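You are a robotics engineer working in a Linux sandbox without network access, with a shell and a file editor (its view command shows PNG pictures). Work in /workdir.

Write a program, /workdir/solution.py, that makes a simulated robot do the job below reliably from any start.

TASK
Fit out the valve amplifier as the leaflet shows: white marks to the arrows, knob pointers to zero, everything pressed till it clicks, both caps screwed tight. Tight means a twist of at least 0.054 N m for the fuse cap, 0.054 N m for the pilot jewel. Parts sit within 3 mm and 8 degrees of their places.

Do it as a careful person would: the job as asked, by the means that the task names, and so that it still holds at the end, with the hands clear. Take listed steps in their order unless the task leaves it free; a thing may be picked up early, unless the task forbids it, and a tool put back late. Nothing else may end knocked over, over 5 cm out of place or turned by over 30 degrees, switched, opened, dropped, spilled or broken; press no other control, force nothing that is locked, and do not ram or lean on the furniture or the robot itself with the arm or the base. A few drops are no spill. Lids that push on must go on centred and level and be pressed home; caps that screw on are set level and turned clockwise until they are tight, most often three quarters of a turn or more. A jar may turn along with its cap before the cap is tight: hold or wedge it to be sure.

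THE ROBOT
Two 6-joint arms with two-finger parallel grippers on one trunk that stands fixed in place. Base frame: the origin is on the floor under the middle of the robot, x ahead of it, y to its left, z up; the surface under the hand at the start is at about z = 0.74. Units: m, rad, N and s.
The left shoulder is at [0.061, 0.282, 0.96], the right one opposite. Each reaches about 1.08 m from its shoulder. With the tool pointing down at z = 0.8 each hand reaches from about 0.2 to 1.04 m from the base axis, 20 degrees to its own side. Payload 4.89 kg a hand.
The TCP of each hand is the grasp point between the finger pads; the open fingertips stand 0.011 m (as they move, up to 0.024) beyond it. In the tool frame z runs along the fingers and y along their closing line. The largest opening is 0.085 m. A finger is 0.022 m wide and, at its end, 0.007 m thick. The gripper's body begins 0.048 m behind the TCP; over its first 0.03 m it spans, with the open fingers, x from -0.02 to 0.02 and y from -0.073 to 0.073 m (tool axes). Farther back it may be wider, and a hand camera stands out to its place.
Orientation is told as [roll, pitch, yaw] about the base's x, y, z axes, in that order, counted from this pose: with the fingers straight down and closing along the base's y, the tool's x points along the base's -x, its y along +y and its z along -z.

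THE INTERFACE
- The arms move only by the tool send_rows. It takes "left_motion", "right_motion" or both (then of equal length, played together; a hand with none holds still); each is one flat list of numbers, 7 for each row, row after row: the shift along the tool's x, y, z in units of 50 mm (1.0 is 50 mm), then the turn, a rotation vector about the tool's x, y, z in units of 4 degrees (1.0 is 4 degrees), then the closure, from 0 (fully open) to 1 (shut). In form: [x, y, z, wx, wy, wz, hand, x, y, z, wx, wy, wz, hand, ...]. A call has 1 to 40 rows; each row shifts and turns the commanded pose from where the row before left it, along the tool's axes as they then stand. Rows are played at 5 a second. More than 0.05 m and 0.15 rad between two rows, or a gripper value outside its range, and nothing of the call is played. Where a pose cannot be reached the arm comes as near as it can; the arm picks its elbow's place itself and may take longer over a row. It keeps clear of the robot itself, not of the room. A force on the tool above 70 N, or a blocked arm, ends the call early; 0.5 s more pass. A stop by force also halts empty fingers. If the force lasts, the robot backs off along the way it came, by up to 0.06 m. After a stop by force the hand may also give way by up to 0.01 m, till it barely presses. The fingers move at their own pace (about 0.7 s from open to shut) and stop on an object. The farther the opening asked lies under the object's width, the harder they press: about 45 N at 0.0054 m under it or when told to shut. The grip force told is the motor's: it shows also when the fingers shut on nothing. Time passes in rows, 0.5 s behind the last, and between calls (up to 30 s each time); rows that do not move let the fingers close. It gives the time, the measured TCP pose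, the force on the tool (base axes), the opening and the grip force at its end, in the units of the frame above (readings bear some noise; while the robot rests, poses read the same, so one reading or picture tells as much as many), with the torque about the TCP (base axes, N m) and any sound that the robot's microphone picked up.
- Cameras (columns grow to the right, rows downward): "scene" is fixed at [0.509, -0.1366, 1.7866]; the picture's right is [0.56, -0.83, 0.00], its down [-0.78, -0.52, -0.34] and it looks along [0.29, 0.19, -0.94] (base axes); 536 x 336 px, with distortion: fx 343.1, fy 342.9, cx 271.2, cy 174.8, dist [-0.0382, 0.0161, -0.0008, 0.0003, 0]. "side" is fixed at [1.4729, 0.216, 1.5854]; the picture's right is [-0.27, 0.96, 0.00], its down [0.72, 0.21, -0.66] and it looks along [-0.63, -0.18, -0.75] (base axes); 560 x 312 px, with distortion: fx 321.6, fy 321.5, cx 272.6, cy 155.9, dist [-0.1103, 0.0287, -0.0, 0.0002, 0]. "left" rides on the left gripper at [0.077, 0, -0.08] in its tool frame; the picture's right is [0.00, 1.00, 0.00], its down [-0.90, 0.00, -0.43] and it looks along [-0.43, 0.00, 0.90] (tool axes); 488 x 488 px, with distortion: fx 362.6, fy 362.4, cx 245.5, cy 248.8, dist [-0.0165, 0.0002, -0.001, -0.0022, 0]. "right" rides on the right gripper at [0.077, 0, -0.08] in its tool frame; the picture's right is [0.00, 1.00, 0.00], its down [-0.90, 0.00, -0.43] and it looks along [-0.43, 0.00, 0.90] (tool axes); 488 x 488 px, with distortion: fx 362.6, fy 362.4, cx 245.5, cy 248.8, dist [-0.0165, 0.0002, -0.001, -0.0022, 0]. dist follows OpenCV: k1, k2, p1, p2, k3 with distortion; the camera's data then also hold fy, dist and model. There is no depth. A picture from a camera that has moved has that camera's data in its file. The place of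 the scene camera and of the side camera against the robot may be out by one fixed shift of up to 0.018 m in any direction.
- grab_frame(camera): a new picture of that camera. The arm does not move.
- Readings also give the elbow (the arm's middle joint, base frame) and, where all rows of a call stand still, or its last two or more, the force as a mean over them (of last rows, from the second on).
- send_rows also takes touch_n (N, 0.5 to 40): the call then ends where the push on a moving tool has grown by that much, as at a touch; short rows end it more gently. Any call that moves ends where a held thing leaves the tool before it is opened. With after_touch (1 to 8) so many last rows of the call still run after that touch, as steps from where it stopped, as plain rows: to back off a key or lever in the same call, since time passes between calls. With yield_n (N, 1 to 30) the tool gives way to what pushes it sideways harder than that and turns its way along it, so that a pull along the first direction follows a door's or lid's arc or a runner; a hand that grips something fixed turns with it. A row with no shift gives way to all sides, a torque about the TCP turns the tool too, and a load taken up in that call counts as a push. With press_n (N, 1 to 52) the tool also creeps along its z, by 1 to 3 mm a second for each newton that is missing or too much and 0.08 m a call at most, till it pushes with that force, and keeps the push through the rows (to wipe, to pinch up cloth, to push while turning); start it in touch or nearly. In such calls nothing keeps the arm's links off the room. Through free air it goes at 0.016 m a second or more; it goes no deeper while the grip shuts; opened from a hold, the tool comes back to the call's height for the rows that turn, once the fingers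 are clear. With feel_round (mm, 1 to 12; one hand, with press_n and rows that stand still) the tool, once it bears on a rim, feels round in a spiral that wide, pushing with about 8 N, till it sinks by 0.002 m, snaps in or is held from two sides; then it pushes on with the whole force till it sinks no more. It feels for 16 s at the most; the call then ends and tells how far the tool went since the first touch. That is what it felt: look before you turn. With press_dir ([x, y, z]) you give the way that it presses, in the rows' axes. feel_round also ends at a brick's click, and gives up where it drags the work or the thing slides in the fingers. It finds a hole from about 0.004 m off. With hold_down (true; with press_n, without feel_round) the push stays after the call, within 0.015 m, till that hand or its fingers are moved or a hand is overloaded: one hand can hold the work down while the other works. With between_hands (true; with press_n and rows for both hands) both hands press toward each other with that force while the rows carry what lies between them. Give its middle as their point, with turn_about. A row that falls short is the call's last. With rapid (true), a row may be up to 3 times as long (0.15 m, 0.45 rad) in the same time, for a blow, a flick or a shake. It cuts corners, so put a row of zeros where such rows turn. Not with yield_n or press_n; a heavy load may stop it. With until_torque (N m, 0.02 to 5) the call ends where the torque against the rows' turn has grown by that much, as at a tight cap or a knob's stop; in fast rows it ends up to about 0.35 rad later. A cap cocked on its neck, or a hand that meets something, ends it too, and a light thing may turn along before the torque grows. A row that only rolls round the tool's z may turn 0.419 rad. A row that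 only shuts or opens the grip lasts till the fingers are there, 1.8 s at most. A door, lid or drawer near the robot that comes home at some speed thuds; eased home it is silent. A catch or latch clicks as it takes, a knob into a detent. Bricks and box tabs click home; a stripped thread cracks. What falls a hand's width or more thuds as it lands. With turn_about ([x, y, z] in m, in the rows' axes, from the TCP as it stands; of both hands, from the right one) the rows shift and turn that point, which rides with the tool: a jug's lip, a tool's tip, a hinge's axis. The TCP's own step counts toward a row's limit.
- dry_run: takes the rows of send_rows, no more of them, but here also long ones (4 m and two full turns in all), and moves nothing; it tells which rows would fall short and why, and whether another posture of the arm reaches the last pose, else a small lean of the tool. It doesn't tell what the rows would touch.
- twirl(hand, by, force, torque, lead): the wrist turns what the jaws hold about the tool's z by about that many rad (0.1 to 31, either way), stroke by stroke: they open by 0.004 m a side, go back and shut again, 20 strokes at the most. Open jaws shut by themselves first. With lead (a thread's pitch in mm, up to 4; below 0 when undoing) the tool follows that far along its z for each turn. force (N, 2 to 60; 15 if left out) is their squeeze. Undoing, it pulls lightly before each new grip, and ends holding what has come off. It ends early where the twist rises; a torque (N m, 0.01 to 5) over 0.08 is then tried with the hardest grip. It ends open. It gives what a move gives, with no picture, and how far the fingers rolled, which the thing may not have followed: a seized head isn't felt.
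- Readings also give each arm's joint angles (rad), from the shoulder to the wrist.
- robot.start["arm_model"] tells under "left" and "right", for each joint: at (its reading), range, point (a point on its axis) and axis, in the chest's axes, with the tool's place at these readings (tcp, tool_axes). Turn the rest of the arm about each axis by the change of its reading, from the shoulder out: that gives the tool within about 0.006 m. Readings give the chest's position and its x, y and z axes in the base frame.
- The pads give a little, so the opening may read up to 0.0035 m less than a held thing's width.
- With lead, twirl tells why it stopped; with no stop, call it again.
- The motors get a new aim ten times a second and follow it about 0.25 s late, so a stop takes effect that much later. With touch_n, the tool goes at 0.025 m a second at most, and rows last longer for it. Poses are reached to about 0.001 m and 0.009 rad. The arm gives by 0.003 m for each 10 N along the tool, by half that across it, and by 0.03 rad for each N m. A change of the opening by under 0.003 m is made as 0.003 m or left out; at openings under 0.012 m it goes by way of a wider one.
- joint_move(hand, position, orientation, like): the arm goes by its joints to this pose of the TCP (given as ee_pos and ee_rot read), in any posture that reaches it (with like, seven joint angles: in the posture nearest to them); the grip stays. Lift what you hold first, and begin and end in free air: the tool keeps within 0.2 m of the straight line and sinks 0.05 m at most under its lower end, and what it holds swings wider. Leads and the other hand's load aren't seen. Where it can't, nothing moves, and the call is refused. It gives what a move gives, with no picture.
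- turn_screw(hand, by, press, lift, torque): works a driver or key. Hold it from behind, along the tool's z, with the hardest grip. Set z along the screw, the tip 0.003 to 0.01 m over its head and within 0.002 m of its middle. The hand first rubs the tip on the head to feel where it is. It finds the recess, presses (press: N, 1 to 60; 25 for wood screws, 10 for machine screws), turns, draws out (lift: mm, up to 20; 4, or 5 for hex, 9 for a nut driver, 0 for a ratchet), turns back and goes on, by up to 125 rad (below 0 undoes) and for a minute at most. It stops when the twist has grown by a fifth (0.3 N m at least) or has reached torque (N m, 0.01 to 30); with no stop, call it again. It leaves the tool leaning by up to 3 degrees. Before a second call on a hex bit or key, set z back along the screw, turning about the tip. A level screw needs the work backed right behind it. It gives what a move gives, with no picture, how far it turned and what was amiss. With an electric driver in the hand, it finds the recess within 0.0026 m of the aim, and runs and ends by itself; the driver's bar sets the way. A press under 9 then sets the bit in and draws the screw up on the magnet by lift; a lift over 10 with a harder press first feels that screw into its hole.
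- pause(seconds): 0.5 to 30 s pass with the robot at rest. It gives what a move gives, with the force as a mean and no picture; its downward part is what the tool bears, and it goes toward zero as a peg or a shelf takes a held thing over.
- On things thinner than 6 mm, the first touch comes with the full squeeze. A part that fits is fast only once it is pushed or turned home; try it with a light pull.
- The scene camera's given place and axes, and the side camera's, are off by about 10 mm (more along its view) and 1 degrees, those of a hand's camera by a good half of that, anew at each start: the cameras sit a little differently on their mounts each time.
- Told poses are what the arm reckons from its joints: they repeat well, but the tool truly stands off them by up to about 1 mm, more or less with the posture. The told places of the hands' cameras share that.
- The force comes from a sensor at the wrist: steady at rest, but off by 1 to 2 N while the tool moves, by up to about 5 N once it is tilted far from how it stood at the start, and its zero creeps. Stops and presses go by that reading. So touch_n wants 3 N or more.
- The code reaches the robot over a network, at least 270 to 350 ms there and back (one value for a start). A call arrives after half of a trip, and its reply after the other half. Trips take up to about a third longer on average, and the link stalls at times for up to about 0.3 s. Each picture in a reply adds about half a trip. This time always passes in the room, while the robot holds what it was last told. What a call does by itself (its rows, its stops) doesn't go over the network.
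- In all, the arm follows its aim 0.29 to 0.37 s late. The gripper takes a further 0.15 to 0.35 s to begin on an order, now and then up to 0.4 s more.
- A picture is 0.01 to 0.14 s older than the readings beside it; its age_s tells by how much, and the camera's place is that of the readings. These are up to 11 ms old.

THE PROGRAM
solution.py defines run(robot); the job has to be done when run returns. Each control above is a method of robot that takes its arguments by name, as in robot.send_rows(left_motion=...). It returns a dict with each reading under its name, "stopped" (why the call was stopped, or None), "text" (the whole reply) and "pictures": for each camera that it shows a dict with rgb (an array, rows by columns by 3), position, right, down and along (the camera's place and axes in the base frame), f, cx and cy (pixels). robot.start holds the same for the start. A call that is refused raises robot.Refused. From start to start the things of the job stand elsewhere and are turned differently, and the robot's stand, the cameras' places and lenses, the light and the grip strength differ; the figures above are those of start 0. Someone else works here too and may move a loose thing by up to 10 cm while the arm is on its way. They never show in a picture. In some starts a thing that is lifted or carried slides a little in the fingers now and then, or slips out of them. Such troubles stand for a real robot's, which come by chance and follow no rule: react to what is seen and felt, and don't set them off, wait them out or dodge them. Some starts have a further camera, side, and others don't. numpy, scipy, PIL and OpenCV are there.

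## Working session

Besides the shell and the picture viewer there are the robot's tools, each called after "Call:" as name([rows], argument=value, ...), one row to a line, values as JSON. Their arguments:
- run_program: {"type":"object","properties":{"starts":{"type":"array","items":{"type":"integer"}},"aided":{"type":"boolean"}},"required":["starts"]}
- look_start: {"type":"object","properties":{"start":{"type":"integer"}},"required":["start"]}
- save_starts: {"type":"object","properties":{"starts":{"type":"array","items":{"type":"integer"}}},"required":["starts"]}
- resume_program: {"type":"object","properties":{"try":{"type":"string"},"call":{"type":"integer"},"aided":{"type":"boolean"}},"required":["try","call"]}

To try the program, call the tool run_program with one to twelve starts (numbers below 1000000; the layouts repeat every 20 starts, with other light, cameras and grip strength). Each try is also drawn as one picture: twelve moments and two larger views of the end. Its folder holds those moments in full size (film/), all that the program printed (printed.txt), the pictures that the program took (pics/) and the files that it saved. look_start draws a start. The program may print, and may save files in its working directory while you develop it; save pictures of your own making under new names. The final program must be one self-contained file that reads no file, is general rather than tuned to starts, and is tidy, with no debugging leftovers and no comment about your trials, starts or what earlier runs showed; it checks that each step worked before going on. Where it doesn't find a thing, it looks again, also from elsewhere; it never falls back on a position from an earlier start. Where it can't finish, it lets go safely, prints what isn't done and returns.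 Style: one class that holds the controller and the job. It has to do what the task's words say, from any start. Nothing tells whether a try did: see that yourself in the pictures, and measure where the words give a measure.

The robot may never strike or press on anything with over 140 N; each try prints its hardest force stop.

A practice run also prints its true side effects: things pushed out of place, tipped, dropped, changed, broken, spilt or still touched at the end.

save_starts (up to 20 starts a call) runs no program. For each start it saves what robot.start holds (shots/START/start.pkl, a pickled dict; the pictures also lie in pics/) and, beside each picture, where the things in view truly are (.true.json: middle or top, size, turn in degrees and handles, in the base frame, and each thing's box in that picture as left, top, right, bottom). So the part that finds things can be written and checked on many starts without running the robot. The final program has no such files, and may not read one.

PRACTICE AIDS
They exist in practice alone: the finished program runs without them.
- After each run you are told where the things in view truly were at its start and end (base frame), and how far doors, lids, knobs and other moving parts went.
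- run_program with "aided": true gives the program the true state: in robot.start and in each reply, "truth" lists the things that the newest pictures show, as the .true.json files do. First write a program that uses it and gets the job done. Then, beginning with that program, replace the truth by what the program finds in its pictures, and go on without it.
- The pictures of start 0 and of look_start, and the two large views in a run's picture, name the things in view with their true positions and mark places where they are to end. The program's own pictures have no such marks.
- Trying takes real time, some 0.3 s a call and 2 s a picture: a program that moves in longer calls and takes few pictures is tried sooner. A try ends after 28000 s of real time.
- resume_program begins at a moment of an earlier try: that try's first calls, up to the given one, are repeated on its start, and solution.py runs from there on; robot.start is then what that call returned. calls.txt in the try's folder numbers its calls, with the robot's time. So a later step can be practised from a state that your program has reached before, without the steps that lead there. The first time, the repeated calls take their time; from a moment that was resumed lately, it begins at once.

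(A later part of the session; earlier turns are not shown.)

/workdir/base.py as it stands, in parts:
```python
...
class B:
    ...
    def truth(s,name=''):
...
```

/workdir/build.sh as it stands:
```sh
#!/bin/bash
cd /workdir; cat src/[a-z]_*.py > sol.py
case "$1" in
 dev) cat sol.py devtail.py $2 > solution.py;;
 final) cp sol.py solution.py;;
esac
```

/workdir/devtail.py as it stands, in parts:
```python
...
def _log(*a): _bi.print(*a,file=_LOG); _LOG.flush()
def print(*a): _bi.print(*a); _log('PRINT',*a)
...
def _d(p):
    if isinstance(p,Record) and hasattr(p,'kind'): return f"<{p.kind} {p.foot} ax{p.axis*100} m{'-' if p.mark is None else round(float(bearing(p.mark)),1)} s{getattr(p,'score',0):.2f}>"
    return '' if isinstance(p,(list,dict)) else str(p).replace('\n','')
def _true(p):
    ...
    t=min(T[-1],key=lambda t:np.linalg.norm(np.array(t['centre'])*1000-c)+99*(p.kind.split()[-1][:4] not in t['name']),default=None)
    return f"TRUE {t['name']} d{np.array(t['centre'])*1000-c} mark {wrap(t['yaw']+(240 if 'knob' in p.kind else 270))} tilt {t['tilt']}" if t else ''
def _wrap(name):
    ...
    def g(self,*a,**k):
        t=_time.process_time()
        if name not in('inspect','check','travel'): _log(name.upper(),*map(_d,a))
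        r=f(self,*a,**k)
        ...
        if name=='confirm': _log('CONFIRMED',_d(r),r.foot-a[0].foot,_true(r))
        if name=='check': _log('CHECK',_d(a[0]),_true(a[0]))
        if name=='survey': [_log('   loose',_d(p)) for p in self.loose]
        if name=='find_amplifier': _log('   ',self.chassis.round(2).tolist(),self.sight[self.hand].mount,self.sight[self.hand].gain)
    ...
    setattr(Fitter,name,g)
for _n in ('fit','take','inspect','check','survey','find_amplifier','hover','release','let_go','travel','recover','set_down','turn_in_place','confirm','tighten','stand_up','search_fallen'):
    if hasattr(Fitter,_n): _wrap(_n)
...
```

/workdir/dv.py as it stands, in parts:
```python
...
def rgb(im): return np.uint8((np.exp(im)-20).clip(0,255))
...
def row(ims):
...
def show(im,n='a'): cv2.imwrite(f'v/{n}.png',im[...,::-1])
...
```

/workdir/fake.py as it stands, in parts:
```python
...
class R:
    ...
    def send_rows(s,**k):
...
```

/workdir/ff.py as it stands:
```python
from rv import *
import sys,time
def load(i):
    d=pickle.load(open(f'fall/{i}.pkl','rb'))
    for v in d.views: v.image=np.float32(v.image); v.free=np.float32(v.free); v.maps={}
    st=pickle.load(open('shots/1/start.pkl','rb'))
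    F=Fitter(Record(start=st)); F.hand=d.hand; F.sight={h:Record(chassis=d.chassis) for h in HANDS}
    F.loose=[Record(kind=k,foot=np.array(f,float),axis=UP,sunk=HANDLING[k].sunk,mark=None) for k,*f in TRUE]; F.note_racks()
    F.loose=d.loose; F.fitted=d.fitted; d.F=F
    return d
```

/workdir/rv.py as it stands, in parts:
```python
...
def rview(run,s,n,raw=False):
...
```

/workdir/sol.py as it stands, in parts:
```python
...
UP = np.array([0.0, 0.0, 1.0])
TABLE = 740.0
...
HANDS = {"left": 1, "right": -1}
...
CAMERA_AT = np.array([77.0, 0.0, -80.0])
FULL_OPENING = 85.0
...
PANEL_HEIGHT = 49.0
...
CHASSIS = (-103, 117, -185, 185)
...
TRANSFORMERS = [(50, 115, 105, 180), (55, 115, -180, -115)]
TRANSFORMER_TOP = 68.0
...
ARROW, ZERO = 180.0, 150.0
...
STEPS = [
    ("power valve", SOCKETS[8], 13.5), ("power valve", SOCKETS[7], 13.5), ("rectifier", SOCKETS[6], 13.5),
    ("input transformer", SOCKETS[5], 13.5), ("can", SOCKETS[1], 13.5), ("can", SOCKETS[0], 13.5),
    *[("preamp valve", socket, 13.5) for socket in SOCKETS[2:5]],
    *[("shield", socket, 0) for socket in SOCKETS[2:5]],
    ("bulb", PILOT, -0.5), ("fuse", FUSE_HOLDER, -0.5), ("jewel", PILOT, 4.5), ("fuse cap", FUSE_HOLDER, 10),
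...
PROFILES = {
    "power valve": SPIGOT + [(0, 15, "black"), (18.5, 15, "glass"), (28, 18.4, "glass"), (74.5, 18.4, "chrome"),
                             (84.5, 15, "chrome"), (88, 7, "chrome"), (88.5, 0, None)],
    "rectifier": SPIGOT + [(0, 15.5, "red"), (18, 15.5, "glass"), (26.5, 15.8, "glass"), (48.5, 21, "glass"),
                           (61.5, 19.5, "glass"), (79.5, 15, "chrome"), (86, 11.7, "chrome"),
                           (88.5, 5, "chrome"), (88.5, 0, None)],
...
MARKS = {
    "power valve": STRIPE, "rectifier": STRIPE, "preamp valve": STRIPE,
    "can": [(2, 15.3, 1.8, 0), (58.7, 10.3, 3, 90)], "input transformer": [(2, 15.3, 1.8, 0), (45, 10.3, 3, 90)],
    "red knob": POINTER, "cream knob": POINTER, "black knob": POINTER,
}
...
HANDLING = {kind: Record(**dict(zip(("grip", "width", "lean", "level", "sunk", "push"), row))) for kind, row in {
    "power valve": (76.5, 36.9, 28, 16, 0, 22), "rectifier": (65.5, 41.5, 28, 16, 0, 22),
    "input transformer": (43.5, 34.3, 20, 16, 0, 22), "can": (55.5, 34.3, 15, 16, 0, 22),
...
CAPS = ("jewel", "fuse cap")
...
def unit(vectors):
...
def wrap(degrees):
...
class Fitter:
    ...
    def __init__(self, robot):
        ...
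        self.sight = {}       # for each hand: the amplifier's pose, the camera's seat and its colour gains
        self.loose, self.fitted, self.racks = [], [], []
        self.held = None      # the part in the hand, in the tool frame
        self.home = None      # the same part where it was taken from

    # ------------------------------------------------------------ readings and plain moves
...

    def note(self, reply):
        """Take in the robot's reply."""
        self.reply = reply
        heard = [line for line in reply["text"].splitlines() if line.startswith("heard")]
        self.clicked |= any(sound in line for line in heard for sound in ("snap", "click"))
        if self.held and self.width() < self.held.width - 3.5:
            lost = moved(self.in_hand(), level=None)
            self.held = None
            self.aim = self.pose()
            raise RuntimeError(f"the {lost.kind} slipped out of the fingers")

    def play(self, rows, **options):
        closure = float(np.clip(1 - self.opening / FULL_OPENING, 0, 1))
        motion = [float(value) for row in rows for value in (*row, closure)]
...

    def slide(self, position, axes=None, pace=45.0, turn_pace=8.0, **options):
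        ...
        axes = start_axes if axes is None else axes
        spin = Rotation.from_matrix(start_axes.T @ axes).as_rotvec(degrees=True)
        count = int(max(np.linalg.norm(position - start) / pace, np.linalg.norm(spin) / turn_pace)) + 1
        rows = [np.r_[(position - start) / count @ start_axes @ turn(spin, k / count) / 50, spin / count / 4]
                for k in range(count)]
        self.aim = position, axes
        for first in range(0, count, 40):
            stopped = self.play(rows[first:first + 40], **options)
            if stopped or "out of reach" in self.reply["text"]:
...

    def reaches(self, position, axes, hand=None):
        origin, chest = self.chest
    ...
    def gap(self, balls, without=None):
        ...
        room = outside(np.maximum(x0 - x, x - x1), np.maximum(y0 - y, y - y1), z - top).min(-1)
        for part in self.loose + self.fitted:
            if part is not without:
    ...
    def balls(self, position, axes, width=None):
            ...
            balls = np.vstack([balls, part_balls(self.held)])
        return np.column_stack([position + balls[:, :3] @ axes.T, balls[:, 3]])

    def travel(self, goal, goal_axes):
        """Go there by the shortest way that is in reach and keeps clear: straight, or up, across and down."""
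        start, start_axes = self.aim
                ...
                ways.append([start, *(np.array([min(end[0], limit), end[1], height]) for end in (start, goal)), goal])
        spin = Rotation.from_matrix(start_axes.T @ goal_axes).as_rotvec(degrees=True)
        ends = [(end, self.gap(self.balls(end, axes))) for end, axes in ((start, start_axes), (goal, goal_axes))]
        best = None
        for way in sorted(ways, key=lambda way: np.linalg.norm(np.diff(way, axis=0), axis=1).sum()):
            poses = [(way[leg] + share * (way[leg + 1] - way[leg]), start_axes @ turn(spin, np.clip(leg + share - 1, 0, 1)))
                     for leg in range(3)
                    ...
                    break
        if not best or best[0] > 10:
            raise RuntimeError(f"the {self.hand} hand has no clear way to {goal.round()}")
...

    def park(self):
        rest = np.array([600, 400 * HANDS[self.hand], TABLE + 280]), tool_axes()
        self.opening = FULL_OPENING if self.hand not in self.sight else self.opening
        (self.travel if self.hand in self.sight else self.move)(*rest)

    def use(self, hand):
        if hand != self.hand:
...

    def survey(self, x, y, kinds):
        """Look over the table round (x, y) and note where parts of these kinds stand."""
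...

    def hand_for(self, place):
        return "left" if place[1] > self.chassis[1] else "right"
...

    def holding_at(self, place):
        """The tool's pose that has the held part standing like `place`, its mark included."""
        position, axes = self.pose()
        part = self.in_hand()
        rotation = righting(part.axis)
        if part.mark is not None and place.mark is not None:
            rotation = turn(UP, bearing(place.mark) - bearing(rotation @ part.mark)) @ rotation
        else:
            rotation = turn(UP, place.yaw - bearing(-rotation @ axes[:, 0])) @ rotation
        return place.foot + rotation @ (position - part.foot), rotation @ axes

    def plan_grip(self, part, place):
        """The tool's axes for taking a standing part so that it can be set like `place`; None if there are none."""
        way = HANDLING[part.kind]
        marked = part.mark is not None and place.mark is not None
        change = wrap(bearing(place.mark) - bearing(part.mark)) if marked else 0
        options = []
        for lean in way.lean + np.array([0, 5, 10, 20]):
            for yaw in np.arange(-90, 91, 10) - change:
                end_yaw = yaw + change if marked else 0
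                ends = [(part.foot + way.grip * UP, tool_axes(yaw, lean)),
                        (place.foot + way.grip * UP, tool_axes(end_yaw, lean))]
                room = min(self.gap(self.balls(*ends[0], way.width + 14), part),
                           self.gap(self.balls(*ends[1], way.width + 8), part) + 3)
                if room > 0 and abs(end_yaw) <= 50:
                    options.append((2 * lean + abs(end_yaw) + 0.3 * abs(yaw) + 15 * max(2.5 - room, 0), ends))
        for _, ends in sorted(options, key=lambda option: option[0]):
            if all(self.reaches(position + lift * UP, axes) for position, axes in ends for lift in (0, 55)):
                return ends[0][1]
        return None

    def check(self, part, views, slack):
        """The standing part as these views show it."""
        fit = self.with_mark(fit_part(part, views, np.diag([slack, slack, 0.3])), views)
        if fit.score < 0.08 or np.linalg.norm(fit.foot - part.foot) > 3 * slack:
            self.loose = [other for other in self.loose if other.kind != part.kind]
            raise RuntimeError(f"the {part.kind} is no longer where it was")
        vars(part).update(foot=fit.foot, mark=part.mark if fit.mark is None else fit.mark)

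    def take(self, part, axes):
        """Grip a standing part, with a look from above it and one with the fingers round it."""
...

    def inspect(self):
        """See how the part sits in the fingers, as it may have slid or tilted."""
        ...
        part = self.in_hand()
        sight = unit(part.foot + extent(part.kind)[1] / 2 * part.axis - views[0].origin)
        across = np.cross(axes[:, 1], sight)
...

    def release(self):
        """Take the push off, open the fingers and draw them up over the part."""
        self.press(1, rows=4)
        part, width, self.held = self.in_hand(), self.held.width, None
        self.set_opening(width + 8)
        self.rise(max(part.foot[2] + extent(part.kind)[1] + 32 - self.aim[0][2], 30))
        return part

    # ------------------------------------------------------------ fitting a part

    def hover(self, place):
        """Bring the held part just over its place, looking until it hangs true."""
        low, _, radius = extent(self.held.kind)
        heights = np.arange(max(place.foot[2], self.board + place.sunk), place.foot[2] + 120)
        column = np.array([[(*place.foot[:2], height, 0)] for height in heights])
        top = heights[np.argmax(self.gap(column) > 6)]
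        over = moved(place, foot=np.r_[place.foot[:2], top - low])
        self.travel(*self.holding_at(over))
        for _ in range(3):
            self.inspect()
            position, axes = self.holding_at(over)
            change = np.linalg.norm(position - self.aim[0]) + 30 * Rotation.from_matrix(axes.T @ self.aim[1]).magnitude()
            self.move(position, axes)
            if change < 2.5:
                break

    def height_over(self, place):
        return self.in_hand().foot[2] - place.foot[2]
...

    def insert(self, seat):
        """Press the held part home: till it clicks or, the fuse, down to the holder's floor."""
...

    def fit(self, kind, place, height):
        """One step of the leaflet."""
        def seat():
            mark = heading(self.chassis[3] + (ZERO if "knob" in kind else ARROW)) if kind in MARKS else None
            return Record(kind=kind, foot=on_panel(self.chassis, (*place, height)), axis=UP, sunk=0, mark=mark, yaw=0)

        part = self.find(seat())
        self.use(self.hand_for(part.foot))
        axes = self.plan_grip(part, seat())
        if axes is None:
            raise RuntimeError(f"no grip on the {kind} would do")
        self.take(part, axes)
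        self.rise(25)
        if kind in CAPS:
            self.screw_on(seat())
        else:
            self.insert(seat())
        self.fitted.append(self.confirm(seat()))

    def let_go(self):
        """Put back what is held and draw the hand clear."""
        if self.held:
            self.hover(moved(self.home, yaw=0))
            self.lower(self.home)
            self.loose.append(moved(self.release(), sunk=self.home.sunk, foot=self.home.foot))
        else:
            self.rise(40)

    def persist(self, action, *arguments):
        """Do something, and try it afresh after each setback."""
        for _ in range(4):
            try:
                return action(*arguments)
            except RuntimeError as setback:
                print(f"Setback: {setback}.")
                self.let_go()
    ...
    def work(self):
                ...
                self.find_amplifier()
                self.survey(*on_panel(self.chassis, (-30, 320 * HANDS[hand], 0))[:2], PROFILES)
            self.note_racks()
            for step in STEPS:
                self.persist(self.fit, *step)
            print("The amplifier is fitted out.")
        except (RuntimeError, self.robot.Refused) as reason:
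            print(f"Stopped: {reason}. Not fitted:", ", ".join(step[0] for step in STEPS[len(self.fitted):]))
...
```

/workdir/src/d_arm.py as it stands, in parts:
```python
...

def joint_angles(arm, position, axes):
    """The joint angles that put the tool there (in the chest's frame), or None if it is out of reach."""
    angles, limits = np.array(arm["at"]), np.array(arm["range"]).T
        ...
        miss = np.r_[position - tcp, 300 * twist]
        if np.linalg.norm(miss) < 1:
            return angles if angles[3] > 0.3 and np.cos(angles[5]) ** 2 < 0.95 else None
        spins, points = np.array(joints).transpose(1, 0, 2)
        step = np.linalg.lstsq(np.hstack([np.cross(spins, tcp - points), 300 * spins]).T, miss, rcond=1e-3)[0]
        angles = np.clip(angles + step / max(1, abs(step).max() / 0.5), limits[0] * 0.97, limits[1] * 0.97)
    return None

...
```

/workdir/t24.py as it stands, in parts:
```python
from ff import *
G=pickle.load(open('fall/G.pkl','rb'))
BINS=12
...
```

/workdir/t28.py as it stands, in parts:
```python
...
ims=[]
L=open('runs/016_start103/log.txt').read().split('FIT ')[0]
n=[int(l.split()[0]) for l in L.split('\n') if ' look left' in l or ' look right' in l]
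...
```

```bash
cd /workdir; python3 - <<'E'
def sub(s,a,b,n=1):
    assert s.count(a)>=1,a
    return s.replace(a,b)
def between(s,a,b,new):
    i=s.index(a); j=s.index(b,i) if b else len(s); return s[:i]+new+s[j:]
p='src/d_arm.py'; s=open(p).read()
s=sub(s,'''def joint_angles(arm, position, axes):
    """The joint angles that put the tool there (in the chest's frame), or None if it is out of reach."""''','''def wrist_places(arm, position, axes):
    """Where the wrist's joints are with the tool at this pose (in the chest's frame); None if it is out of reach."""''')
s=sub(s,'''        if np.linalg.norm(miss) < 1:
            return angles if angles[3] > 0.3 and np.cos(angles[5]) ** 2 < 0.95 else None
        spins, points = np.array(joints).transpose(1, 0, 2)
''','''        spins, points = np.array(joints).transpose(1, 0, 2)
        if np.linalg.norm(miss) < 1:
            return points[4:6] if angles[3] > 0.3 and np.cos(angles[5]) ** 2 < 0.85 else None
''')
open(p,'w').write(s)

p='src/e_main.py'; s=open(p).read()
s=sub(s,'''        self.loose, self.fitted, self.racks = [], [], []
        self.held = None      # the part in the hand, in the tool frame
        self.home = None      # the same part where it was taken from
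''','''        self.loose, self.fitted = [], []
        self.stands = []      # the parts as they stood at first
        self.racks = []
        self.held = None      # the part in the hand, in the tool frame
        self.home = None      # the same part where it was taken from
        self.trail = None     # where the last part that was handled or lost should be
        self.random = np.random.default_rng(0)
''')
s=between(s,'    def note(self','    def play(','''    def note(self, reply):
        """Take in the robot's reply."""
        before = self.held and middle_of(self.in_hand())
        self.reply = reply
        heard = [line for line in reply["text"].splitlines() if line.startswith("heard")]
        self.clicked |= any(sound in line for line in heard for sound in ("snap", "click"))
        if self.held and self.width() < self.held.width - 3.5:
            lost, self.held, self.aim = self.in_hand(), None, self.pose()
            back = before - middle_of(lost)
            self.trail = middle_of(lost) + unit(back) * min(np.linalg.norm(back) / 2, 100)
            raise RuntimeError(f"the {lost.kind} slipped out of the fingers")

''')
s=between(s,'        spin = Rotation.from_matrix(start_axes.T @ axes).as_rotvec(degrees=True)\n        count','        self.aim = position, axes','''        first, last = attitude(start_axes), attitude(axes)
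        angle = np.hypot(*(last - first)[:2]) + abs(last - first)[2]
        count = int(max(np.linalg.norm(position - start) / pace, angle / turn_pace)) + 1
        way = turning(first, last, np.linspace(0, 1, count + 1))
        rows = [np.r_[(position - start) / count @ now / 50, Rotation.from_matrix(now.T @ then).as_rotvec(degrees=True) / 4]
                for now, then in zip(way, way[1:])]
''')
s=sub(s,'''        for first in range(0, count, 40):
            stopped = self.play(rows[first:first + 40], **options)''','''        for done in range(0, count, 40):
            stopped = self.play(rows[done:done + 40], **options)''')
s=between(s,'    def reaches(','        for part in self.loose + self.fitted:','''    def reaches(self, position, axes):
        """Whether the arm gets the tool there, with its wrist clear of the room."""
        origin, chest = self.chest
        wrist = wrist_places(self.arms[self.hand], chest @ (position - origin), chest @ axes)
        return wrist is not None and (self.hand not in self.sight or self.gap(np.c_[origin + wrist @ chest, (70, 70)]) > 0)

    def blocks(self, points):
        """For each point and each fixed block: how far beyond its ends, its sides and its top the point lies."""
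        x, y, z = np.moveaxis((points[..., None, :3] - self.chassis[:3]) @ turn(UP, self.chassis[3]), -1, 0)
        boxes = [(-2000, 2000, -2000, 2000, -PANEL_HEIGHT - BOARD_THICKNESS), (*BOARD, -PANEL_HEIGHT), (*CHASSIS, 0),
                 (*LEAFLET, 200), *self.racks, *[(*box, TRANSFORMER_TOP) for box in TRANSFORMERS]]
        boxes += [(a - half, a + half, b - half, b + half, 15)
                  for half, places in ((14, SOCKETS), (4, SHAFTS), (9, (FUSE_HOLDER, PILOT))) for a, b in places]
        x0, x1, y0, y1, top = np.array(boxes).T
        return np.maximum(x0 - x, x - x1), np.maximum(y0 - y, y - y1), z - top

    def gap(self, balls, without=None):
        """The least room between these balls (in the last two axes) and all that stands on the table."""
        room = outside(*self.blocks(balls)).min(-1)
''')
s=between(s,'        return np.column_stack([position + balls','\n    def travel','        return placed(balls, position, axes)\n')
s=sub(s,'''        spin = Rotation.from_matrix(start_axes.T @ goal_axes).as_rotvec(degrees=True)
        ends''','''        first, last = attitude(start_axes), attitude(goal_axes)
        ends''')
s=between(s,'            poses = [(way[leg]','        if not best or best[0] > 10:','''            lengths = np.linalg.norm(np.diff(way, axis=0), axis=1) / 15 + (0, np.linalg.norm(last - first) / 10, 0)
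            stages = np.concatenate([leg + np.linspace(0, 1, 2 + int(length)) for leg, length in enumerate(lengths)])
            places = np.column_stack([np.interp(stages, range(4), track) for track in np.transpose(way)])
            turns = np.array(turning(first, last, (stages - 1).clip(0, 1)))
            wanted = np.min([room - 1 + 0.2 * np.linalg.norm(places - end, axis=1) for end, room in ends], 0)
            lack = (np.minimum(wanted, 14) - self.gap(self.balls(places, turns))).max()
            tests = np.searchsorted(stages, (1, 2, 1.33, 1.67))
            if (not best or lack < best[0] - 2) and all(map(self.reaches, places[tests], turns[tests])):
                best = lack, way
                if lack <= 0:
                    break
''')
s=between(s,'    def park(self)','    def use(','''    def park(self):
        rest = np.array([600, 400 * HANDS[self.hand], TABLE + 280]), tool_axes()
        (self.travel if self.hand in self.sight else self.move)(*rest)

''')
s=between(s,'    def survey(','    def hand_for(','''    def survey(self, x, y):
        """Look over the table round (x, y) and note the parts that stand there, and their racks."""
        views, found = [], []
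        for dx, dy, yaw in ((-90, 0, 0), (-10, 30, -30), (-10, -30, 30), (50, 0, 0)):
            self.travel(*self.within_reach(np.array([x + dx, y + dy, self.board + 205]), yaw))
            views.append(self.look())
        for kind, way in HANDLING.items():
            guess = Record(kind=kind, foot=np.array([x, y, self.board + way.level]), axis=UP, sunk=way.sunk, mark=None)
            found += search_part([guess], views, (210, 140), 3 + sum(step[0] == kind for step in STEPS))
        for part in sorted(found, key=lambda part: -part.score):
            if part.score > 0.15 and part.kind in self.missing() \\
                    and self.gap(np.array([(*(part.foot + 20 * UP), 0)])) > 0.7 * extent(part.kind)[2]:
                self.loose.append(self.with_mark(part, views))
                self.stands.append(moved(part))
        self.racks = []
        for stand in self.stands:
            way = HANDLING[stand.kind]
            x, y, _ = (stand.foot - self.chassis[:3]) @ turn(UP, self.chassis[3])
            if half := 22 if way.level else 14 if way.sunk else 0:
                self.racks.append((x - half, x + half, y - 35, y + 35, way.level + way.sunk - PANEL_HEIGHT))

    def with_mark(self, part, views):
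        return moved(part, mark=read_mark(part, views) if part.kind in MARKS else None)

    def missing(self):
        """The kinds of which not all parts are accounted for."""
        return list(Counter(step[0] for step in STEPS) - Counter(part.kind for part in self.loose + self.fitted))

    def forget(self, part):
        self.loose = [other for other in self.loose if other is not part]
        self.trail = middle_of(part)

    def look_round(self, point, distance):
        """Views of the point from all sides that the hand can get to."""
        views = []
        for yaw, leans in ((0, (25, 35)), *[(yaw, (0, 15, 30)) for yaw in (60, 120, 0, -60, -120)]):
            poses = [(point - axes @ (CAMERA_AT + (distance + further) * CAMERA_LOOKS), axes)
                     for lean in leans for axes in [turn([0, 1, 0], -lean) @ tool_axes(yaw)] for further in (0, 40, 80)]
            for pose in poses:
                if self.gap(self.balls(*pose, FULL_OPENING)) > 15 and self.reaches(*pose):
                    self.travel(*pose)
                    if self.opening < FULL_OPENING:
                        self.set_opening(FULL_OPENING)
                    views.append(self.look())
                    break
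        return views

    def hide_known(self, views, seat):
        """Strike the known parts out of the views; those that have gone from their places are forgotten."""
        for part in self.loose + self.fitted:
            facing = [view for view in views if sample(view.free, project(view, middle_of(part)[None]))[0] > 0.5]
            fit = fit_part(part, facing, np.eye(3)) if len(facing) > 2 else None
            if fit and fit.score < 0.09 and any(part is other for other in self.loose):
                self.loose = [other for other in self.loose if other is not part]
            elif np.linalg.norm((part.foot - seat.foot)[:2]) > 10:
                for view in views:
                    hide_part(view, fit if fit and fit.score > 0.09 else part)

    def locate(self, kind, views, point, reach, count):
        """The likeliest poses of a part that may lie any way within `reach` of the point."""
        _, high, radius = extent(kind)
        spreads = np.array([(1, 1, 1), (1, 1, 1), (1, 1, 0.1), (1, 1, 0.1), (0.05, 0.05, 1)])
        axes = unit(self.random.normal(size=(count, 3)) * spreads[np.arange(count) % len(spreads)])
        middles = point + self.random.uniform(-reach, reach, (count, 3))
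        for batch in np.array_split(middles, 40):
            ends, sides, above = self.blocks(batch)
            batch[:, 2] -= np.where(np.maximum(ends, sides) < 0, above, np.inf).min(1)
        middles[:, 2] += abs(axes[:, 2]) * high / 2 + np.hypot(*axes.T[:2]) * radius + self.random.uniform(-14, 18, count)

        def possible(poses):
            room = self.gap(np.c_[poses[:, :3], np.zeros(len(poses))][:, None])
            return (room > 0.6 * radius - 3) & (room < high / 2 + 15)

        return search_fallen(kind, np.hstack([middles, axes]), views, possible)

    def examine(self, part, seat):
        """A close look at a part from all sides: its best pose, upright if that fits about as well."""
        views = self.look_round(middle_of(part), 200)
        if len(views) < 2:
            return moved(part, score=0)
        self.hide_known(views, seat)
        fits = [fit_freely(part, views), *self.locate(part.kind, views, middle_of(part), 30, 60000)]
        best = max(fits, key=lambda fit: fit.score)
        if abs(best.axis[2]) > 0.85:
            half = extent(part.kind)[1] / 2
            straight = [fit_part(moved(best, foot=middle_of(best) - half * axis, axis=axis), views, 2 * np.eye(3))
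                        for axis in (UP, -UP)]
            best = max(zip((1, 1.2, 1.12), [best] + straight), key=lambda pair: pair[0] * pair[1].score)[1]
        return self.with_mark(best, views)

    def search(self, point, seat):
        """Look round the point for all missing parts, however they lie."""
        self.use(self.hand_for(point))
        point = np.r_[point[:2], self.board + 30]
        views = self.look_round(point, 300)
        self.hide_known(views, seat)
        for kind in self.missing() if len(views) > 1 else ():
            leads = self.locate(kind, views, point, 170, 400000)
            leads += [fit_part(moved(place, kind=kind), views, np.diag([1, 1, 3]))
                      for place in self.stands + [seat] if place.kind == kind]
            leads, found = sorted(leads, key=lambda lead: -lead.score), []
            for lead in leads:
                new = all(np.linalg.norm(middle_of(lead) - middle_of(other)) > 25 for other in found + self.loose)
                if new and lead.score > 0.12 and len(found) < 3 and all(other.score < 0.25 for other in found):
                    found.append(self.examine(lead, seat))
            best = max(found, key=lambda part: part.score, default=None)
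            if best and best.score > 0.17:
                self.loose.append(best)
                for view in views:
                    hide_part(view, best)

    def find(self, seat):
        """The nearest loose part for this seat; if none is known it is sought, first where it was last."""
        areas = [on_panel(self.chassis, (x, y, 0)) for x in (-110, 90) for y in range(-500, 501, 250)]
        if self.trail is not None:
            areas = [self.trail] + sorted(areas, key=lambda area: np.linalg.norm(area - self.trail))
        while not (parts := [part for part in self.loose if part.kind == seat.kind]):
            if not areas:
                raise LookupError(f"no {seat.kind} was found")
            self.search(areas.pop(0), seat)
        return min(parts, key=lambda part: np.linalg.norm(part.foot - seat.foot))

''')
s=between(s,'    def holding_at(','    def inspect(','''    def holding_at(self, place):
        """The tool's pose that has the held part like `place`, its mark included."""
        rotation = turn(swing(place.tool @ self.held.axis, place.axis), 1) @ place.tool
        if self.held.mark is not None and place.mark is not None:
            rotation = turn(UP, bearing(place.mark) - bearing(rotation @ self.held.mark)) @ rotation
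        return place.foot - rotation @ self.held.foot, rotation

    def plan_fitting(self, part, seat):
        """A grip on an upright part with which it can go straight into its seat, or None."""
        way = HANDLING[part.kind]
        if part.axis[2] < 0.995 or (part.mark is None) != (seat.mark is None):
            return None
        change = 0 if part.mark is None else wrap(bearing(seat.mark) - bearing(part.mark))
        options = []
        for lean in way.lean + np.array([0, 5, 10, 20]):
            for yaw in np.arange(-130, 131, 10):
                end_yaw = 0 if part.mark is None else wrap(yaw + change)
                ends = [(part.foot + way.grip * UP, tool_axes(yaw, lean)),
                        (seat.foot + way.grip * UP, tool_axes(end_yaw, lean))]
                room = min(self.gap(self.balls(*ends[0], way.width + 14), part),
                           self.gap(self.balls(*ends[1], way.width + 8), part) + 3)
                if room > 0 and abs(end_yaw) <= 50:
                    options.append((2 * lean + abs(end_yaw) + 0.3 * abs(yaw) + 15 * max(2.5 - room, 0), ends))
        for _, ends in sorted(options, key=lambda option: option[0]):
            if all(self.reaches(position + lift * UP, axes) for position, axes in ends for lift in (0, 55)):
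                return Record(position=ends[0][0], axes=ends[0][1], width=way.width, opening=way.width + 14,
                              place=moved(seat, tool=ends[1][1]))
        return None

    def resting_places(self, part):
        """Where the part could be put by: upright in a rack or on the board, or else flat; each with its cost."""
        way, (_, high, radius) = HANDLING[part.kind], extent(part.kind)
        spots = [on_panel(self.chassis, (-155, y, -PANEL_HEIGHT)) for y in range(-350, 351, 50)]
        holes = [stand.foot for stand in self.stands
                 if HANDLING[stand.kind].level == way.level and (way.level or stand.kind == part.kind)]
        places = [(0, foot, UP) for foot in (holes if way.level or way.sunk else spots)]
        places += [(150, spot + radius * UP - high / 2 * axis, axis) for spot in spots for axis in heading((125, -125))]
        for cost, foot, axis in places:
            place = Record(kind=part.kind, foot=foot, axis=axis, sunk=way.sunk * (axis is UP), mark=None)
            room = self.gap(np.array([(*(middle_of(place) + 25 * UP), radius)]), part)
            others = [other for other in self.loose if other is not part]
            if all(np.linalg.norm((middle_of(other) - middle_of(place))[:2]) > 45 for other in others):
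                yield cost + 0.1 * np.linalg.norm(foot - part.foot) - min(room, 25), place

    def plan_moving(self, part, seat):
        """A grip, and a place where it leaves the part handier for fitting; None if there are none."""
        positions, axes, widths, touch = random_grips(part, 12000, self.random)
        opening = 2 * extent(part.kind)[2] + 9
        hand = hand_balls(opening)
        room = np.concatenate([self.gap(batch) for batch in np.array_split(placed(hand, positions, axes), 12)])
        leans = np.degrees(np.arctan2(*-(part.axis @ axes)[:, ::2].T))
        costs = np.degrees(np.arccos(-axes[:, 2, 2])) ** 2 / 80 - 2 * touch.clip(0, 15) - 8 * room.clip(0, 3)
        fit = np.flatnonzero((room > 0) & (touch >= 3))
        fit = [k for k in fit[np.argsort(costs[fit])] if abs(attitude(axes[k])[2]) < 150]
        classes = {(round(leans[k] / 8), round(bearing(axes[k, :, 1]) / 20)): k for k in fit[::-1]}
        places = sorted(self.resting_places(part), key=lambda option: option[0])
        places = [option for option in places if option[1].axis is UP][:4] \\
            + [option for option in places if option[1].axis is not UP][:4]
        mark = -seat.mark if part.mark is None and seat.mark is not None else part.mark
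        options = []
        for k in classes.values():
            held = carried(moved(part, mark=mark), axes[k].T, -positions[k] @ axes[k])
            for cost, place in places:
                if place.axis is UP:
                    poses = [(yaw, leans[k]) for yaw in range(-135, 136, 15)]
                else:
                    poses = [(wrap(bearing(place.axis) + 90 + side), wrap(leans[k] - side)) for side in (90, -90)]
                poses = [(yaw, lean) for yaw, lean in poses if abs(lean) < 60 and abs(yaw) < 140]
                if not poses:
                    continue
                tools = np.array([tool_axes(*pose) for pose in poses])
                rooms = self.gap(placed(hand, place.foot - tools @ held.foot, tools), part)
                for (yaw, lean), tool, space in zip(poses, tools, rooms):
                    astray = 0 if mark is None or place.axis is not UP else abs(wrap(bearing(tool @ held.mark) - bearing(seat.mark)))
                    if space > 0:
                        total = costs[k] + cost + lean ** 2 / 80 + 0.1 * abs(yaw) + 0.6 * astray - 4 * min(space, 6)
                        options.append((total, k, moved(place, tool=tool), place.foot - tool @ held.foot))
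        failed = set()
        for _, k, place, position in sorted(options, key=lambda option: option[0])[:1500]:
            if k not in failed and not all(self.reaches(positions[k] + lift * UP, axes[k]) for lift in (0, 60)):
                failed.add(k)
            if k not in failed and all(self.reaches(position + lift * UP, place.tool) for lift in (0, 60)):
                return Record(position=positions[k], axes=axes[k], width=widths[k], opening=opening, place=place)
        return None

    def check(self, part, slack):
        """The part as the hand's camera now shows it."""
        views = [self.look()]
        fit = self.with_mark(fit_part(part, views, np.diag([slack, slack, 0.3])), views)
        if fit.score < 0.08 or np.linalg.norm(fit.foot - part.foot) > 3 * slack:
            self.forget(part)
            raise RuntimeError(f"the {part.kind} is no longer where it was")
        return moved(fit, mark=part.mark if fit.mark is None else fit.mark)

    def take(self, part, plan):
        """Grip a part as planned and lift it, with a look from over it and one with the fingers round it."""
        back = unit(UP - plan.axes[2, 1] * plan.axes[:, 1])
        top = max(part.foot[2], part.foot[2] + extent(part.kind)[1] * part.axis[2])
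        above = max(top + 32 - plan.position[2], 35) * back
        self.travel(plan.position + above, plan.axes)
        self.set_opening(plan.opening)
        seen = self.check(part, 2.5)
        position = plan.position + seen.foot - part.foot
        vars(part).update(foot=seen.foot, mark=seen.mark)
        self.move(position + above)
        if self.slide(position, pace=10, touch_n=6) and (self.aim[0] - position) @ back > 3:
            self.forget(part)
            raise RuntimeError(f"the fingers met something on their way to the {part.kind}")
        self.check(part, 1.5)
        self.forget(part)
        self.set_opening(0)
        if not -4 < self.width() - plan.width < 7:
            raise RuntimeError(f"the fingers did not close on the {part.kind}")
        position, axes = self.pose()
        self.home = moved(part, tool=axes)
        self.held = moved(carried(part, axes.T, -position @ axes), sunk=-99, width=self.width())
        self.held.foot[1] = 0
        self.rise(25)

''')
s=sub(s,'''        sight = unit(part.foot + extent(part.kind)[1] / 2 * part.axis - views[0].origin)''','''        sight = unit(middle_of(part) - views[0].origin)''')
s=between(s,'    def release(','    def height_over(','''    def release(self):
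        """Take the push off, open the fingers and draw them up over the part; gives the part as it was left."""
        self.press(1, rows=4)
        part, self.held = self.in_hand(), None
        self.trail = middle_of(part)
        self.set_opening(part.width + 8)
        self.rise(max(part.foot[2] + extent(part.kind)[1] * part.axis[2] + 32 - self.aim[0][2], 30))
        return part

    # ------------------------------------------------------------ fitting a part

    def hover(self, place):
        """Bring the held part just over its place, looking until it hangs true."""
        lifts = np.arange(place.sunk + 4, 120)
        column = np.array([[(*(place.foot + lift * UP), 0)] for lift in lifts])
        lift = lifts[np.argmax(self.gap(column) > 6)] - extent(place.kind)[0]
        over = moved(place, foot=place.foot + lift * UP)
        self.travel(*self.holding_at(over))
        for _ in range(3):
            self.inspect()
            position, axes = self.holding_at(over)
            change = np.linalg.norm(position - self.aim[0]) + 30 * Rotation.from_matrix(axes.T @ self.aim[1]).magnitude()
            self.move(position, axes)
            if change < 2.5:
                break

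''')
s=sub(s,'''    def insert(self, seat):''','''    def set_down(self, place):
        """Put the held part by, feeling for the hole if it rests on the rim; gives the part as it was left."""
        for _ in range(3):
            self.hover(place)
            self.lower(place)
            if self.height_over(place) > 4 and place.axis[2] > 0.995:
                self.press(6, feel_round=4)
                self.lower(place)
            if self.height_over(place) < 4 or place.axis[2] < 0.995:
                break
            self.rise(15)
        return moved(self.release(), sunk=place.sunk)

    def insert(self, seat):''')
s=between(s,'    def fit(self, kind','    def persist(','''    def fit(self, kind, place, height):
        """One step of the leaflet. A part that lies awkwardly is first put by in a handier way."""
        def seat():
            mark = heading(self.chassis[3] + (ZERO if "knob" in kind else ARROW)) if kind in MARKS else None
            return Record(kind=kind, foot=on_panel(self.chassis, (*place, height)), axis=UP, sunk=0, mark=mark)

        for _ in range(6):
            part = self.find(seat())
            self.use(self.hand_for(part.foot))
            if plan := self.plan_fitting(part, seat()):
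                self.take(part, plan)
                (self.screw_on if kind in CAPS else self.insert)(plan.place)
                self.fitted.append(self.confirm(seat()))
                return
            if not (plan := self.plan_moving(part, seat())):
                self.use("left" if self.hand == "right" else "right")
                plan = self.plan_moving(part, seat())
            if not plan:
                self.forget(part)
                break
            self.take(part, plan)
            part = self.examine(self.set_down(plan.place), seat())
            if part.score > 0.17:
                self.loose.append(part)
        raise RuntimeError(f"no grip on the {kind} would do")

    def let_go(self):
        """Put back what is held and draw the hand clear."""
        if self.held:
            self.set_down(moved(self.home, mark=None))
        else:
            self.set_opening(max(self.opening, self.width() + 8))
            self.rise(40)

''')
s=sub(s,'''                self.survey(*on_panel(self.chassis, (-30, 320 * HANDS[hand], 0))[:2], PROFILES)
            self.note_racks()
''','''                self.survey(*on_panel(self.chassis, (-30, 320 * HANDS[hand], 0))[:2])
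''')
s=sub(s,"except (RuntimeError, self.robot.Refused) as reason","except (RuntimeError, LookupError, self.robot.Refused) as reason")
open(p,'w').write(s)
E
./build.sh; python3 -c "import sol"; wc -l sol.py; cat fake.py | head -70
```

```text
1330 sol.py
# kinematic stand-in with true positions, to catch coding errors in planning
from dv import *
import sol,time
st=pickle.load(open('shots/1/start.pkl','rb'))
class R:
    start=st
    def __init__(s): s.state=dict(st); s.n=0
    def send_rows(s,**k):
        h='left' if 'left_motion' in k else 'right'; rows=np.reshape(k[h+'_motion'],(-1,7)); s.n+=1
        p=1000*np.array(s.state[h+'_ee_pos']); A=Rotation.from_euler('xyz',s.state[h+'_ee_rot']).as_matrix()@FINGERS_DOWN
        for r in rows: p=p+A@r[:3]*50; A=A@turn(r[3:6],4)
        w=85*(1-rows[-1,6]); w=w if w>1 else HANDLING[F.home.kind].width
        s.state={**s.state,h+'_ee_pos':p/1000,h+'_ee_rot':Rotation.from_matrix(A@FINGERS_DOWN).as_euler('xyz'),h+'_width':w/1000,'stopped':None,'text':'heard: snap twist'}
        if V and len(rows)>1 and 'press_n' not in k: print('     ',h[0],len(rows),p.round(),np.degrees(s.state[h+'_ee_rot']).round())
        return s.state
    def twirl(s,**k): return s.state
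V=1
F=Fitter(R())
for h in HANDS: F.sight[h]=Record(chassis=np.array([837.3,20,797.7,0]))
F.use('right');F.use('left')
marks={0:195,1:181,2:195,3:174,4:169,5:158,6:175,7:157,8:157,16:175,17:158,18:135,19:150}
F.loose=[Record(kind=k,foot=np.array(f,float),axis=UP,sunk=HANDLING[k].sunk,mark=heading(float(marks[i])) if i in marks else None,score=1) for i,(k,*f) in enumerate(TRUE)]
F.note_racks()
F.look=lambda:None; F.check=lambda *a:None; F.inspect=lambda *a:None
if __name__=='__main__':
  for step in STEPS:
    t=time.time(); print(step); F.fit(*step); print('   %.1fs'%(time.time()-t))
  F.park(); print(F.robot.n)
```

```bash
cd /workdir; python3 - <<'E'
def sub(s,a,b,n=1):
    assert s.count(a)>=1,a
    return s.replace(a,b)
def between(s,a,b,new):
    i=s.index(a); j=s.index(b,i) if b else len(s); return s[:i]+new+s[j:]
p='src/e_main.py'; s=open(p).read()
s=between(s,'    def find(self, seat)','    def hand_for(','''    def find(self, seat):
        """The nearest loose part for this seat. Missing parts are sought first, from where one was last."""
        if self.trail is not None:
            areas = [on_panel(self.chassis, (x, y, 0)) for x in (-110, 90) for y in range(-500, 501, 250)]
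            for area in [self.trail] + sorted(areas, key=lambda area: np.linalg.norm(area - self.trail)):
                if self.missing():
                    self.search(area, seat)
            self.trail = None
        parts = [part for part in self.loose if part.kind == seat.kind]
        if not parts:
            raise LookupError(f"no {seat.kind} was found")
        return min(parts, key=lambda part: np.linalg.norm(part.foot - seat.foot))

''')
s=sub(s,"np.arange(place.sunk + 4, 120)","np.arange(place.sunk + 7, 120)")
s=sub(s,"        self.trail = None     # where the last part that was handled or lost should be\n","        self.trail = None     # where the part that was last handled should be\n")
s=sub(s,'''[:2])
            for step in STEPS:''','''[:2])
            self.trail = self.chassis[:3]
            for step in STEPS:''')
open(p,'w').write(s)

p='devtail.py'; s=open(p).read()
s=sub(s,"        if name=='check': _log('CHECK',_d(a[0]),_true(a[0]))\n","""        if name in('check','examine'): _log(name.upper()+'ED',_d(r),_true(r))
        if name=='locate': [_log('   lead',_d(p),_true(p)) for p in r[:3]]
        if name=='search': _log('   missing',self.missing())
        if name.startswith('plan') and r and (name=='plan_moving'): _log('   plan',r.position,attitude(r.axes),'w%.0f'%r.width,_d(r.place),attitude(r.place.tool))
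        if name.startswith('plan') and not r: _log('   no plan')
""")
s=sub(s,"'recover','set_down','turn_in_place','confirm','tighten','stand_up','search_fallen'","'set_down','confirm','tighten','search','examine','locate','plan_moving','plan_fitting'")
s=sub(s,"if name not in('inspect','check','travel')","if name not in('inspect','check','travel','locate','plan_fitting')")
s=sub(s,"""    return '' if isinstance(p,(list,dict))""","""    return '' if isinstance(p,(list,dict,Record))""")
s=sub(s,"""    return f"TRUE {t['name']} d{np.array(t['centre'])*1000-c} mark""","""    return f"TRUE {t['name'][:9]} d{np.array(t['centre'])*1000-c} mark""")
open(p,'w').write(s)
E
cat > inject.py <<'E'

# ---- dev: let go of chosen parts on their way
_ARMED=[None]
def _seed(F): return int(abs(np.sum(F.robot.start['pictures']['scene']['rgb'],dtype=np.int64)))
_play=Fitter.play
def _play2(self,rows,**o):
    if _ARMED[0] is not None and self.held and not o:
        c=np.cumsum([50*np.linalg.norm(r[:3]) for r in rows])
        if c[-1]<_ARMED[0]: _ARMED[0]-=c[-1]
        else:
            k=int(np.argmax(c>=_ARMED[0])); _ARMED[0]=None; _log('INJECT',k,len(rows))
            rows=list(rows[:k+4]); rows+=[np.zeros(6)]*(k+7-len(rows)); op=1-(self.held.width+7)/85
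            motion=[float(v) for i,row in enumerate(rows) for v in (*row,op if k<=i else 1.0)]
            self.robot.send_rows(**{f'{self.hand}_motion':motion})
            r=self.robot.send_rows(**{f'{self.hand}_motion':[0.]*6+[1.]}); self.note(r); return r['stopped']
    return _play(self,rows,**o)
Fitter.play=_play2
_persist=Fitter.persist; _RNG=[]
def _persist2(F,action,*step):
    if not _RNG: _RNG.append(np.random.default_rng(_seed(F))); _RNG.append(set(_RNG[0].choice(20,_NDROPS,replace=False))); _RNG.append(0)
    rng,drops,i=_RNG; _RNG[2]+=1
    _ARMED[0]=(rng.uniform(10,100) if rng.random()<0.6 else rng.uniform(100,330)) if i in drops else None
    return _persist(F,action,*step)
Fitter.persist=_persist2
_NDROPS=5
E
./build.sh dev inject.py
cat > fake2.py <<'E'
from ff import *
G=pickle.load(open('fall/G.pkl','rb'))
for i in eval(sys.argv[1]):
    if i not in G: continue
    d=load(i); F=d.F; t=time.time(); p=moved(G[i],sunk=0,mark=None); F.loose=F.loose+[p]
    if p.axis[2]>0.99: p.axis=UP
    step=next(s for s in STEPS if s[0]==p.kind); seat=Record(kind=p.kind,foot=on_panel(F.chassis,(*step[1],step[2])),axis=UP,sunk=0,mark=heading(180.) if p.kind in MARKS else None)
    out=[]
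    for k in range(4):
        F.hand=F.hand_for(p.foot)
        if F.plan_fitting(p,seat): out.append('FIT'); break
        r=F.plan_moving(p,seat)
        if not r: F.hand='left' if F.hand=='right' else 'right'; r=F.plan_moving(p,seat); out.append('other')
        if not r: out.append('NONE'); break
        held=carried(moved(p,mark=-seat.mark if p.mark is None and seat.mark is not None else p.mark),r.axes.T,-r.position@r.axes)
        F.loose=[q for q in F.loose if q is not p]; p=moved(r.place,mark=None if held.mark is None else r.place.tool@held.mark); F.loose.append(p)
        out.append(f"{np.int32(attitude(r.axes))}>{np.int32(attitude(r.place.tool))}{'U' if p.axis is UP else 'L'}".replace('  ',' '))
    print(i,p.kind[:7],d.truth['tilt'],np.int32(middle_of(G[i])),*out,'%.0fs'%(time.time()-t),flush=True)
E
python3 - <<'E'
s=open('/workdir/ff.py').read()
s=s.replace("; F.note_racks()","""
    F.stands=[moved(p,foot=p.foot+(0,0,d.chassis[2]-797.6)) for p in F.loose]
    for stand in F.stands:
        way = HANDLING[stand.kind]; x, y, _ = (stand.foot - F.chassis[:3]) @ turn(UP, F.chassis[3])
        if half := 22 if way.level else 14 if way.sunk else 0: F.racks.append((x - half, x + half, y - 35, y + 35, way.level + way.sunk - PANEL_HEIGHT))""")
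open('/workdir/ff.py','w').write(s)
E
export OMP_NUM_THREADS=1 OPENBLAS_NUM_THREADS=1; (python3 fake2.py "range(0,61,2)" > o1.txt 2>&1 &  python3 fake2.py "range(1,61,2)" > o2.txt 2>&1; wait); sort -n o1.txt o2.txt | grep -v '\] FIT [0-9]*s' | sed 's/  */ /g; s/\[ /[/g'
```

```text
0 power v 90 [875 73 814] other NONE 2s
1 preamp 82 [904 -77 817] other [-23 -46 6]>[-30 -21 -55]L [-40 -38 118]>[33 -8 75]U FIT 4s
2 preamp 93 [879 -238 763] [0 -12 81]>[-3 -2 -55]L [-27 -28 -58]>[51 0 -89]U FIT 2s
4 red kno 180 [782 -267 759] [24 -32 -143]>[40 -28 55]L [25 -18 55]>[-29 50 29]U FIT 2s
5 power v 92 [1035 259 758] other NONE 2s
6 shield 127 [789 -205 790] [27 -3 81]>[-7 -5 125]L [-36 -28 123]>[0 -43 0]U FIT 2s
7 shield 26 [817 -229 795] [-6 -12 149]>[0 -11 0]U FIT 3s
9 red kno 0 [763 -140 807] [0 -1 -147]>[0 1 29]U FIT 3s
10 power v 92 [884 24 814] other [-33 5 79]>[-57 0 -89]U FIT 2s
12 can 90 [841 292 781] [-31 -14 -87]>[-55 14 75]U FIT 1s
13 can 11 [838 223 791] [7 0 -85]>[3 0 89]U FIT 3s
15 power v 89 [856 222 777] other NONE 2s
16 preamp 95 [871 -135 811] other NONE 2s
18 shield 90 [837 -233 768] [-38 -13 85]>[0 -51 0]U FIT 1s
19 jewel 92 [727 234 759] [10 -47 33]>[0 45 0]U FIT 1s
20 preamp 95 [881 -198 763] other NONE 2s
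22 bulb 87 [733 222 753] other NONE 2s
23 jewel 92 [663 116 759] [5 -6 30]>[-8 -6 -55]L [-26 -15 -54]>[59 0 -89]U FIT 2s
25 input t 90 [825 -74 828] other NONE 5s
26 shield 90 [840 -220 768] [38 0 -90]>[0 -51 0]U FIT 1s
27 fuse 90 [780 218 752] other NONE 2s
28 fuse ca 88 [714 235 758] [5 -30 13]>[0 57 0]U FIT 1s
31 input t 165 [841 224 784] [-37 0 88]>[31 -21 55]L [39 -40 63]>[33 9 -75]U FIT 2s
32 preamp 95 [869 -43 811] other NONE 1s
33 preamp 93 [810 -184 763] other NONE 1s
34 preamp 71 [890 -258 774] [2 10 -3]>[59 0 89]U FIT 1s
36 preamp 92 [841 -34 825] [-40 -44 -103]>[51 0 -89]U FIT 2s
37 shield 90 [735 -233 766] [-33 -31 -36]>[0 43 0]U FIT 1s
38 bulb 87 [780 229 753] other NONE 1s
40 fuse ca 0 [751 215 761] [-1 0 89]>[0 1 0]U FIT 1s
41 input t 111 [794 328 772] other NONE 3s
42 can 44 [842 228 796] [14 5 -88]>[27 0 89]U FIT 2s
43 preamp 95 [779 -35 811] [-49 -25 122]>[-35 -20 -59]U FIT 1s
45 bulb 87 [805 231 753] other NONE 1s
46 power v 90 [874 -13 815] other NONE 2s
47 rectifi 84 [882 281 768] [8 4 -82]>[-12 8 55]L [37 -30 57]>[-41 0 89]U FIT 2s
48 input t 21 [838 159 840] [9 2 -83]>[10 0 89]U FIT 3s
49 bulb 87 [766 220 754] other NONE 1s
50 fuse 90 [756 181 800] other NONE 1s
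52 input t 90 [885 88 813] other NONE 3s
55 red kno 97 [751 -49 809] [-41 -31 128]>[-43 0 -89]U FIT 1s
56 power v 45 [905 5 842] other [-16 -8 -83]>[-27 0 89]U FIT 6s
59 shield 90 [833 -285 767] [0 -39 2]>[0 51 0]U FIT 1s
```

```bash
cd /workdir; cat > t29.py <<'E'
from rv import *
ims=[]
for kind,j in (('fuse ',0),('shield',0)):
    L=open('runs/016_start103/log.txt').read().split('FIT '+kind)[1].split('FIT')[0]
    n=[int(l.split()[0]) for l in L.split('\n') if ' look ' in l]
    v=rview('016',103,n[j]); w=v.width; tip=fingertip(w)
    ys=np.arange(-6,44,1/8); bs=np.arange(-5,62,1/8)
    X=v.tcp+np.stack(np.broadcast_arrays(11.,w/2+ys[None],tip-bs[:,None]),-1)@v.tool.T
    im=np.uint8((rgb(sample(v.image,project(v,X)))/255.)**.5*255).copy()
    for b in range(0,61,5):
        cv2.putText(im,str(b),(0,(b+5)*8+4),0,.4,(255,0,255),1)
        for y in range(0,44,5): cv2.circle(im,((y+6)*8,(b+5)*8),1,(255,0,255),-1)
    for x,y,z,r in hand_balls(w):
        if y>0 and x>=0: cv2.circle(im,(int((y-w/2+6)*8),int((tip-z+5)*8)),int(r*8),(0,255,0),1)
    ims.append(im); print(w)
show(row(ims))
E
python3 t29.py
```

```text
19.2
49.9
```

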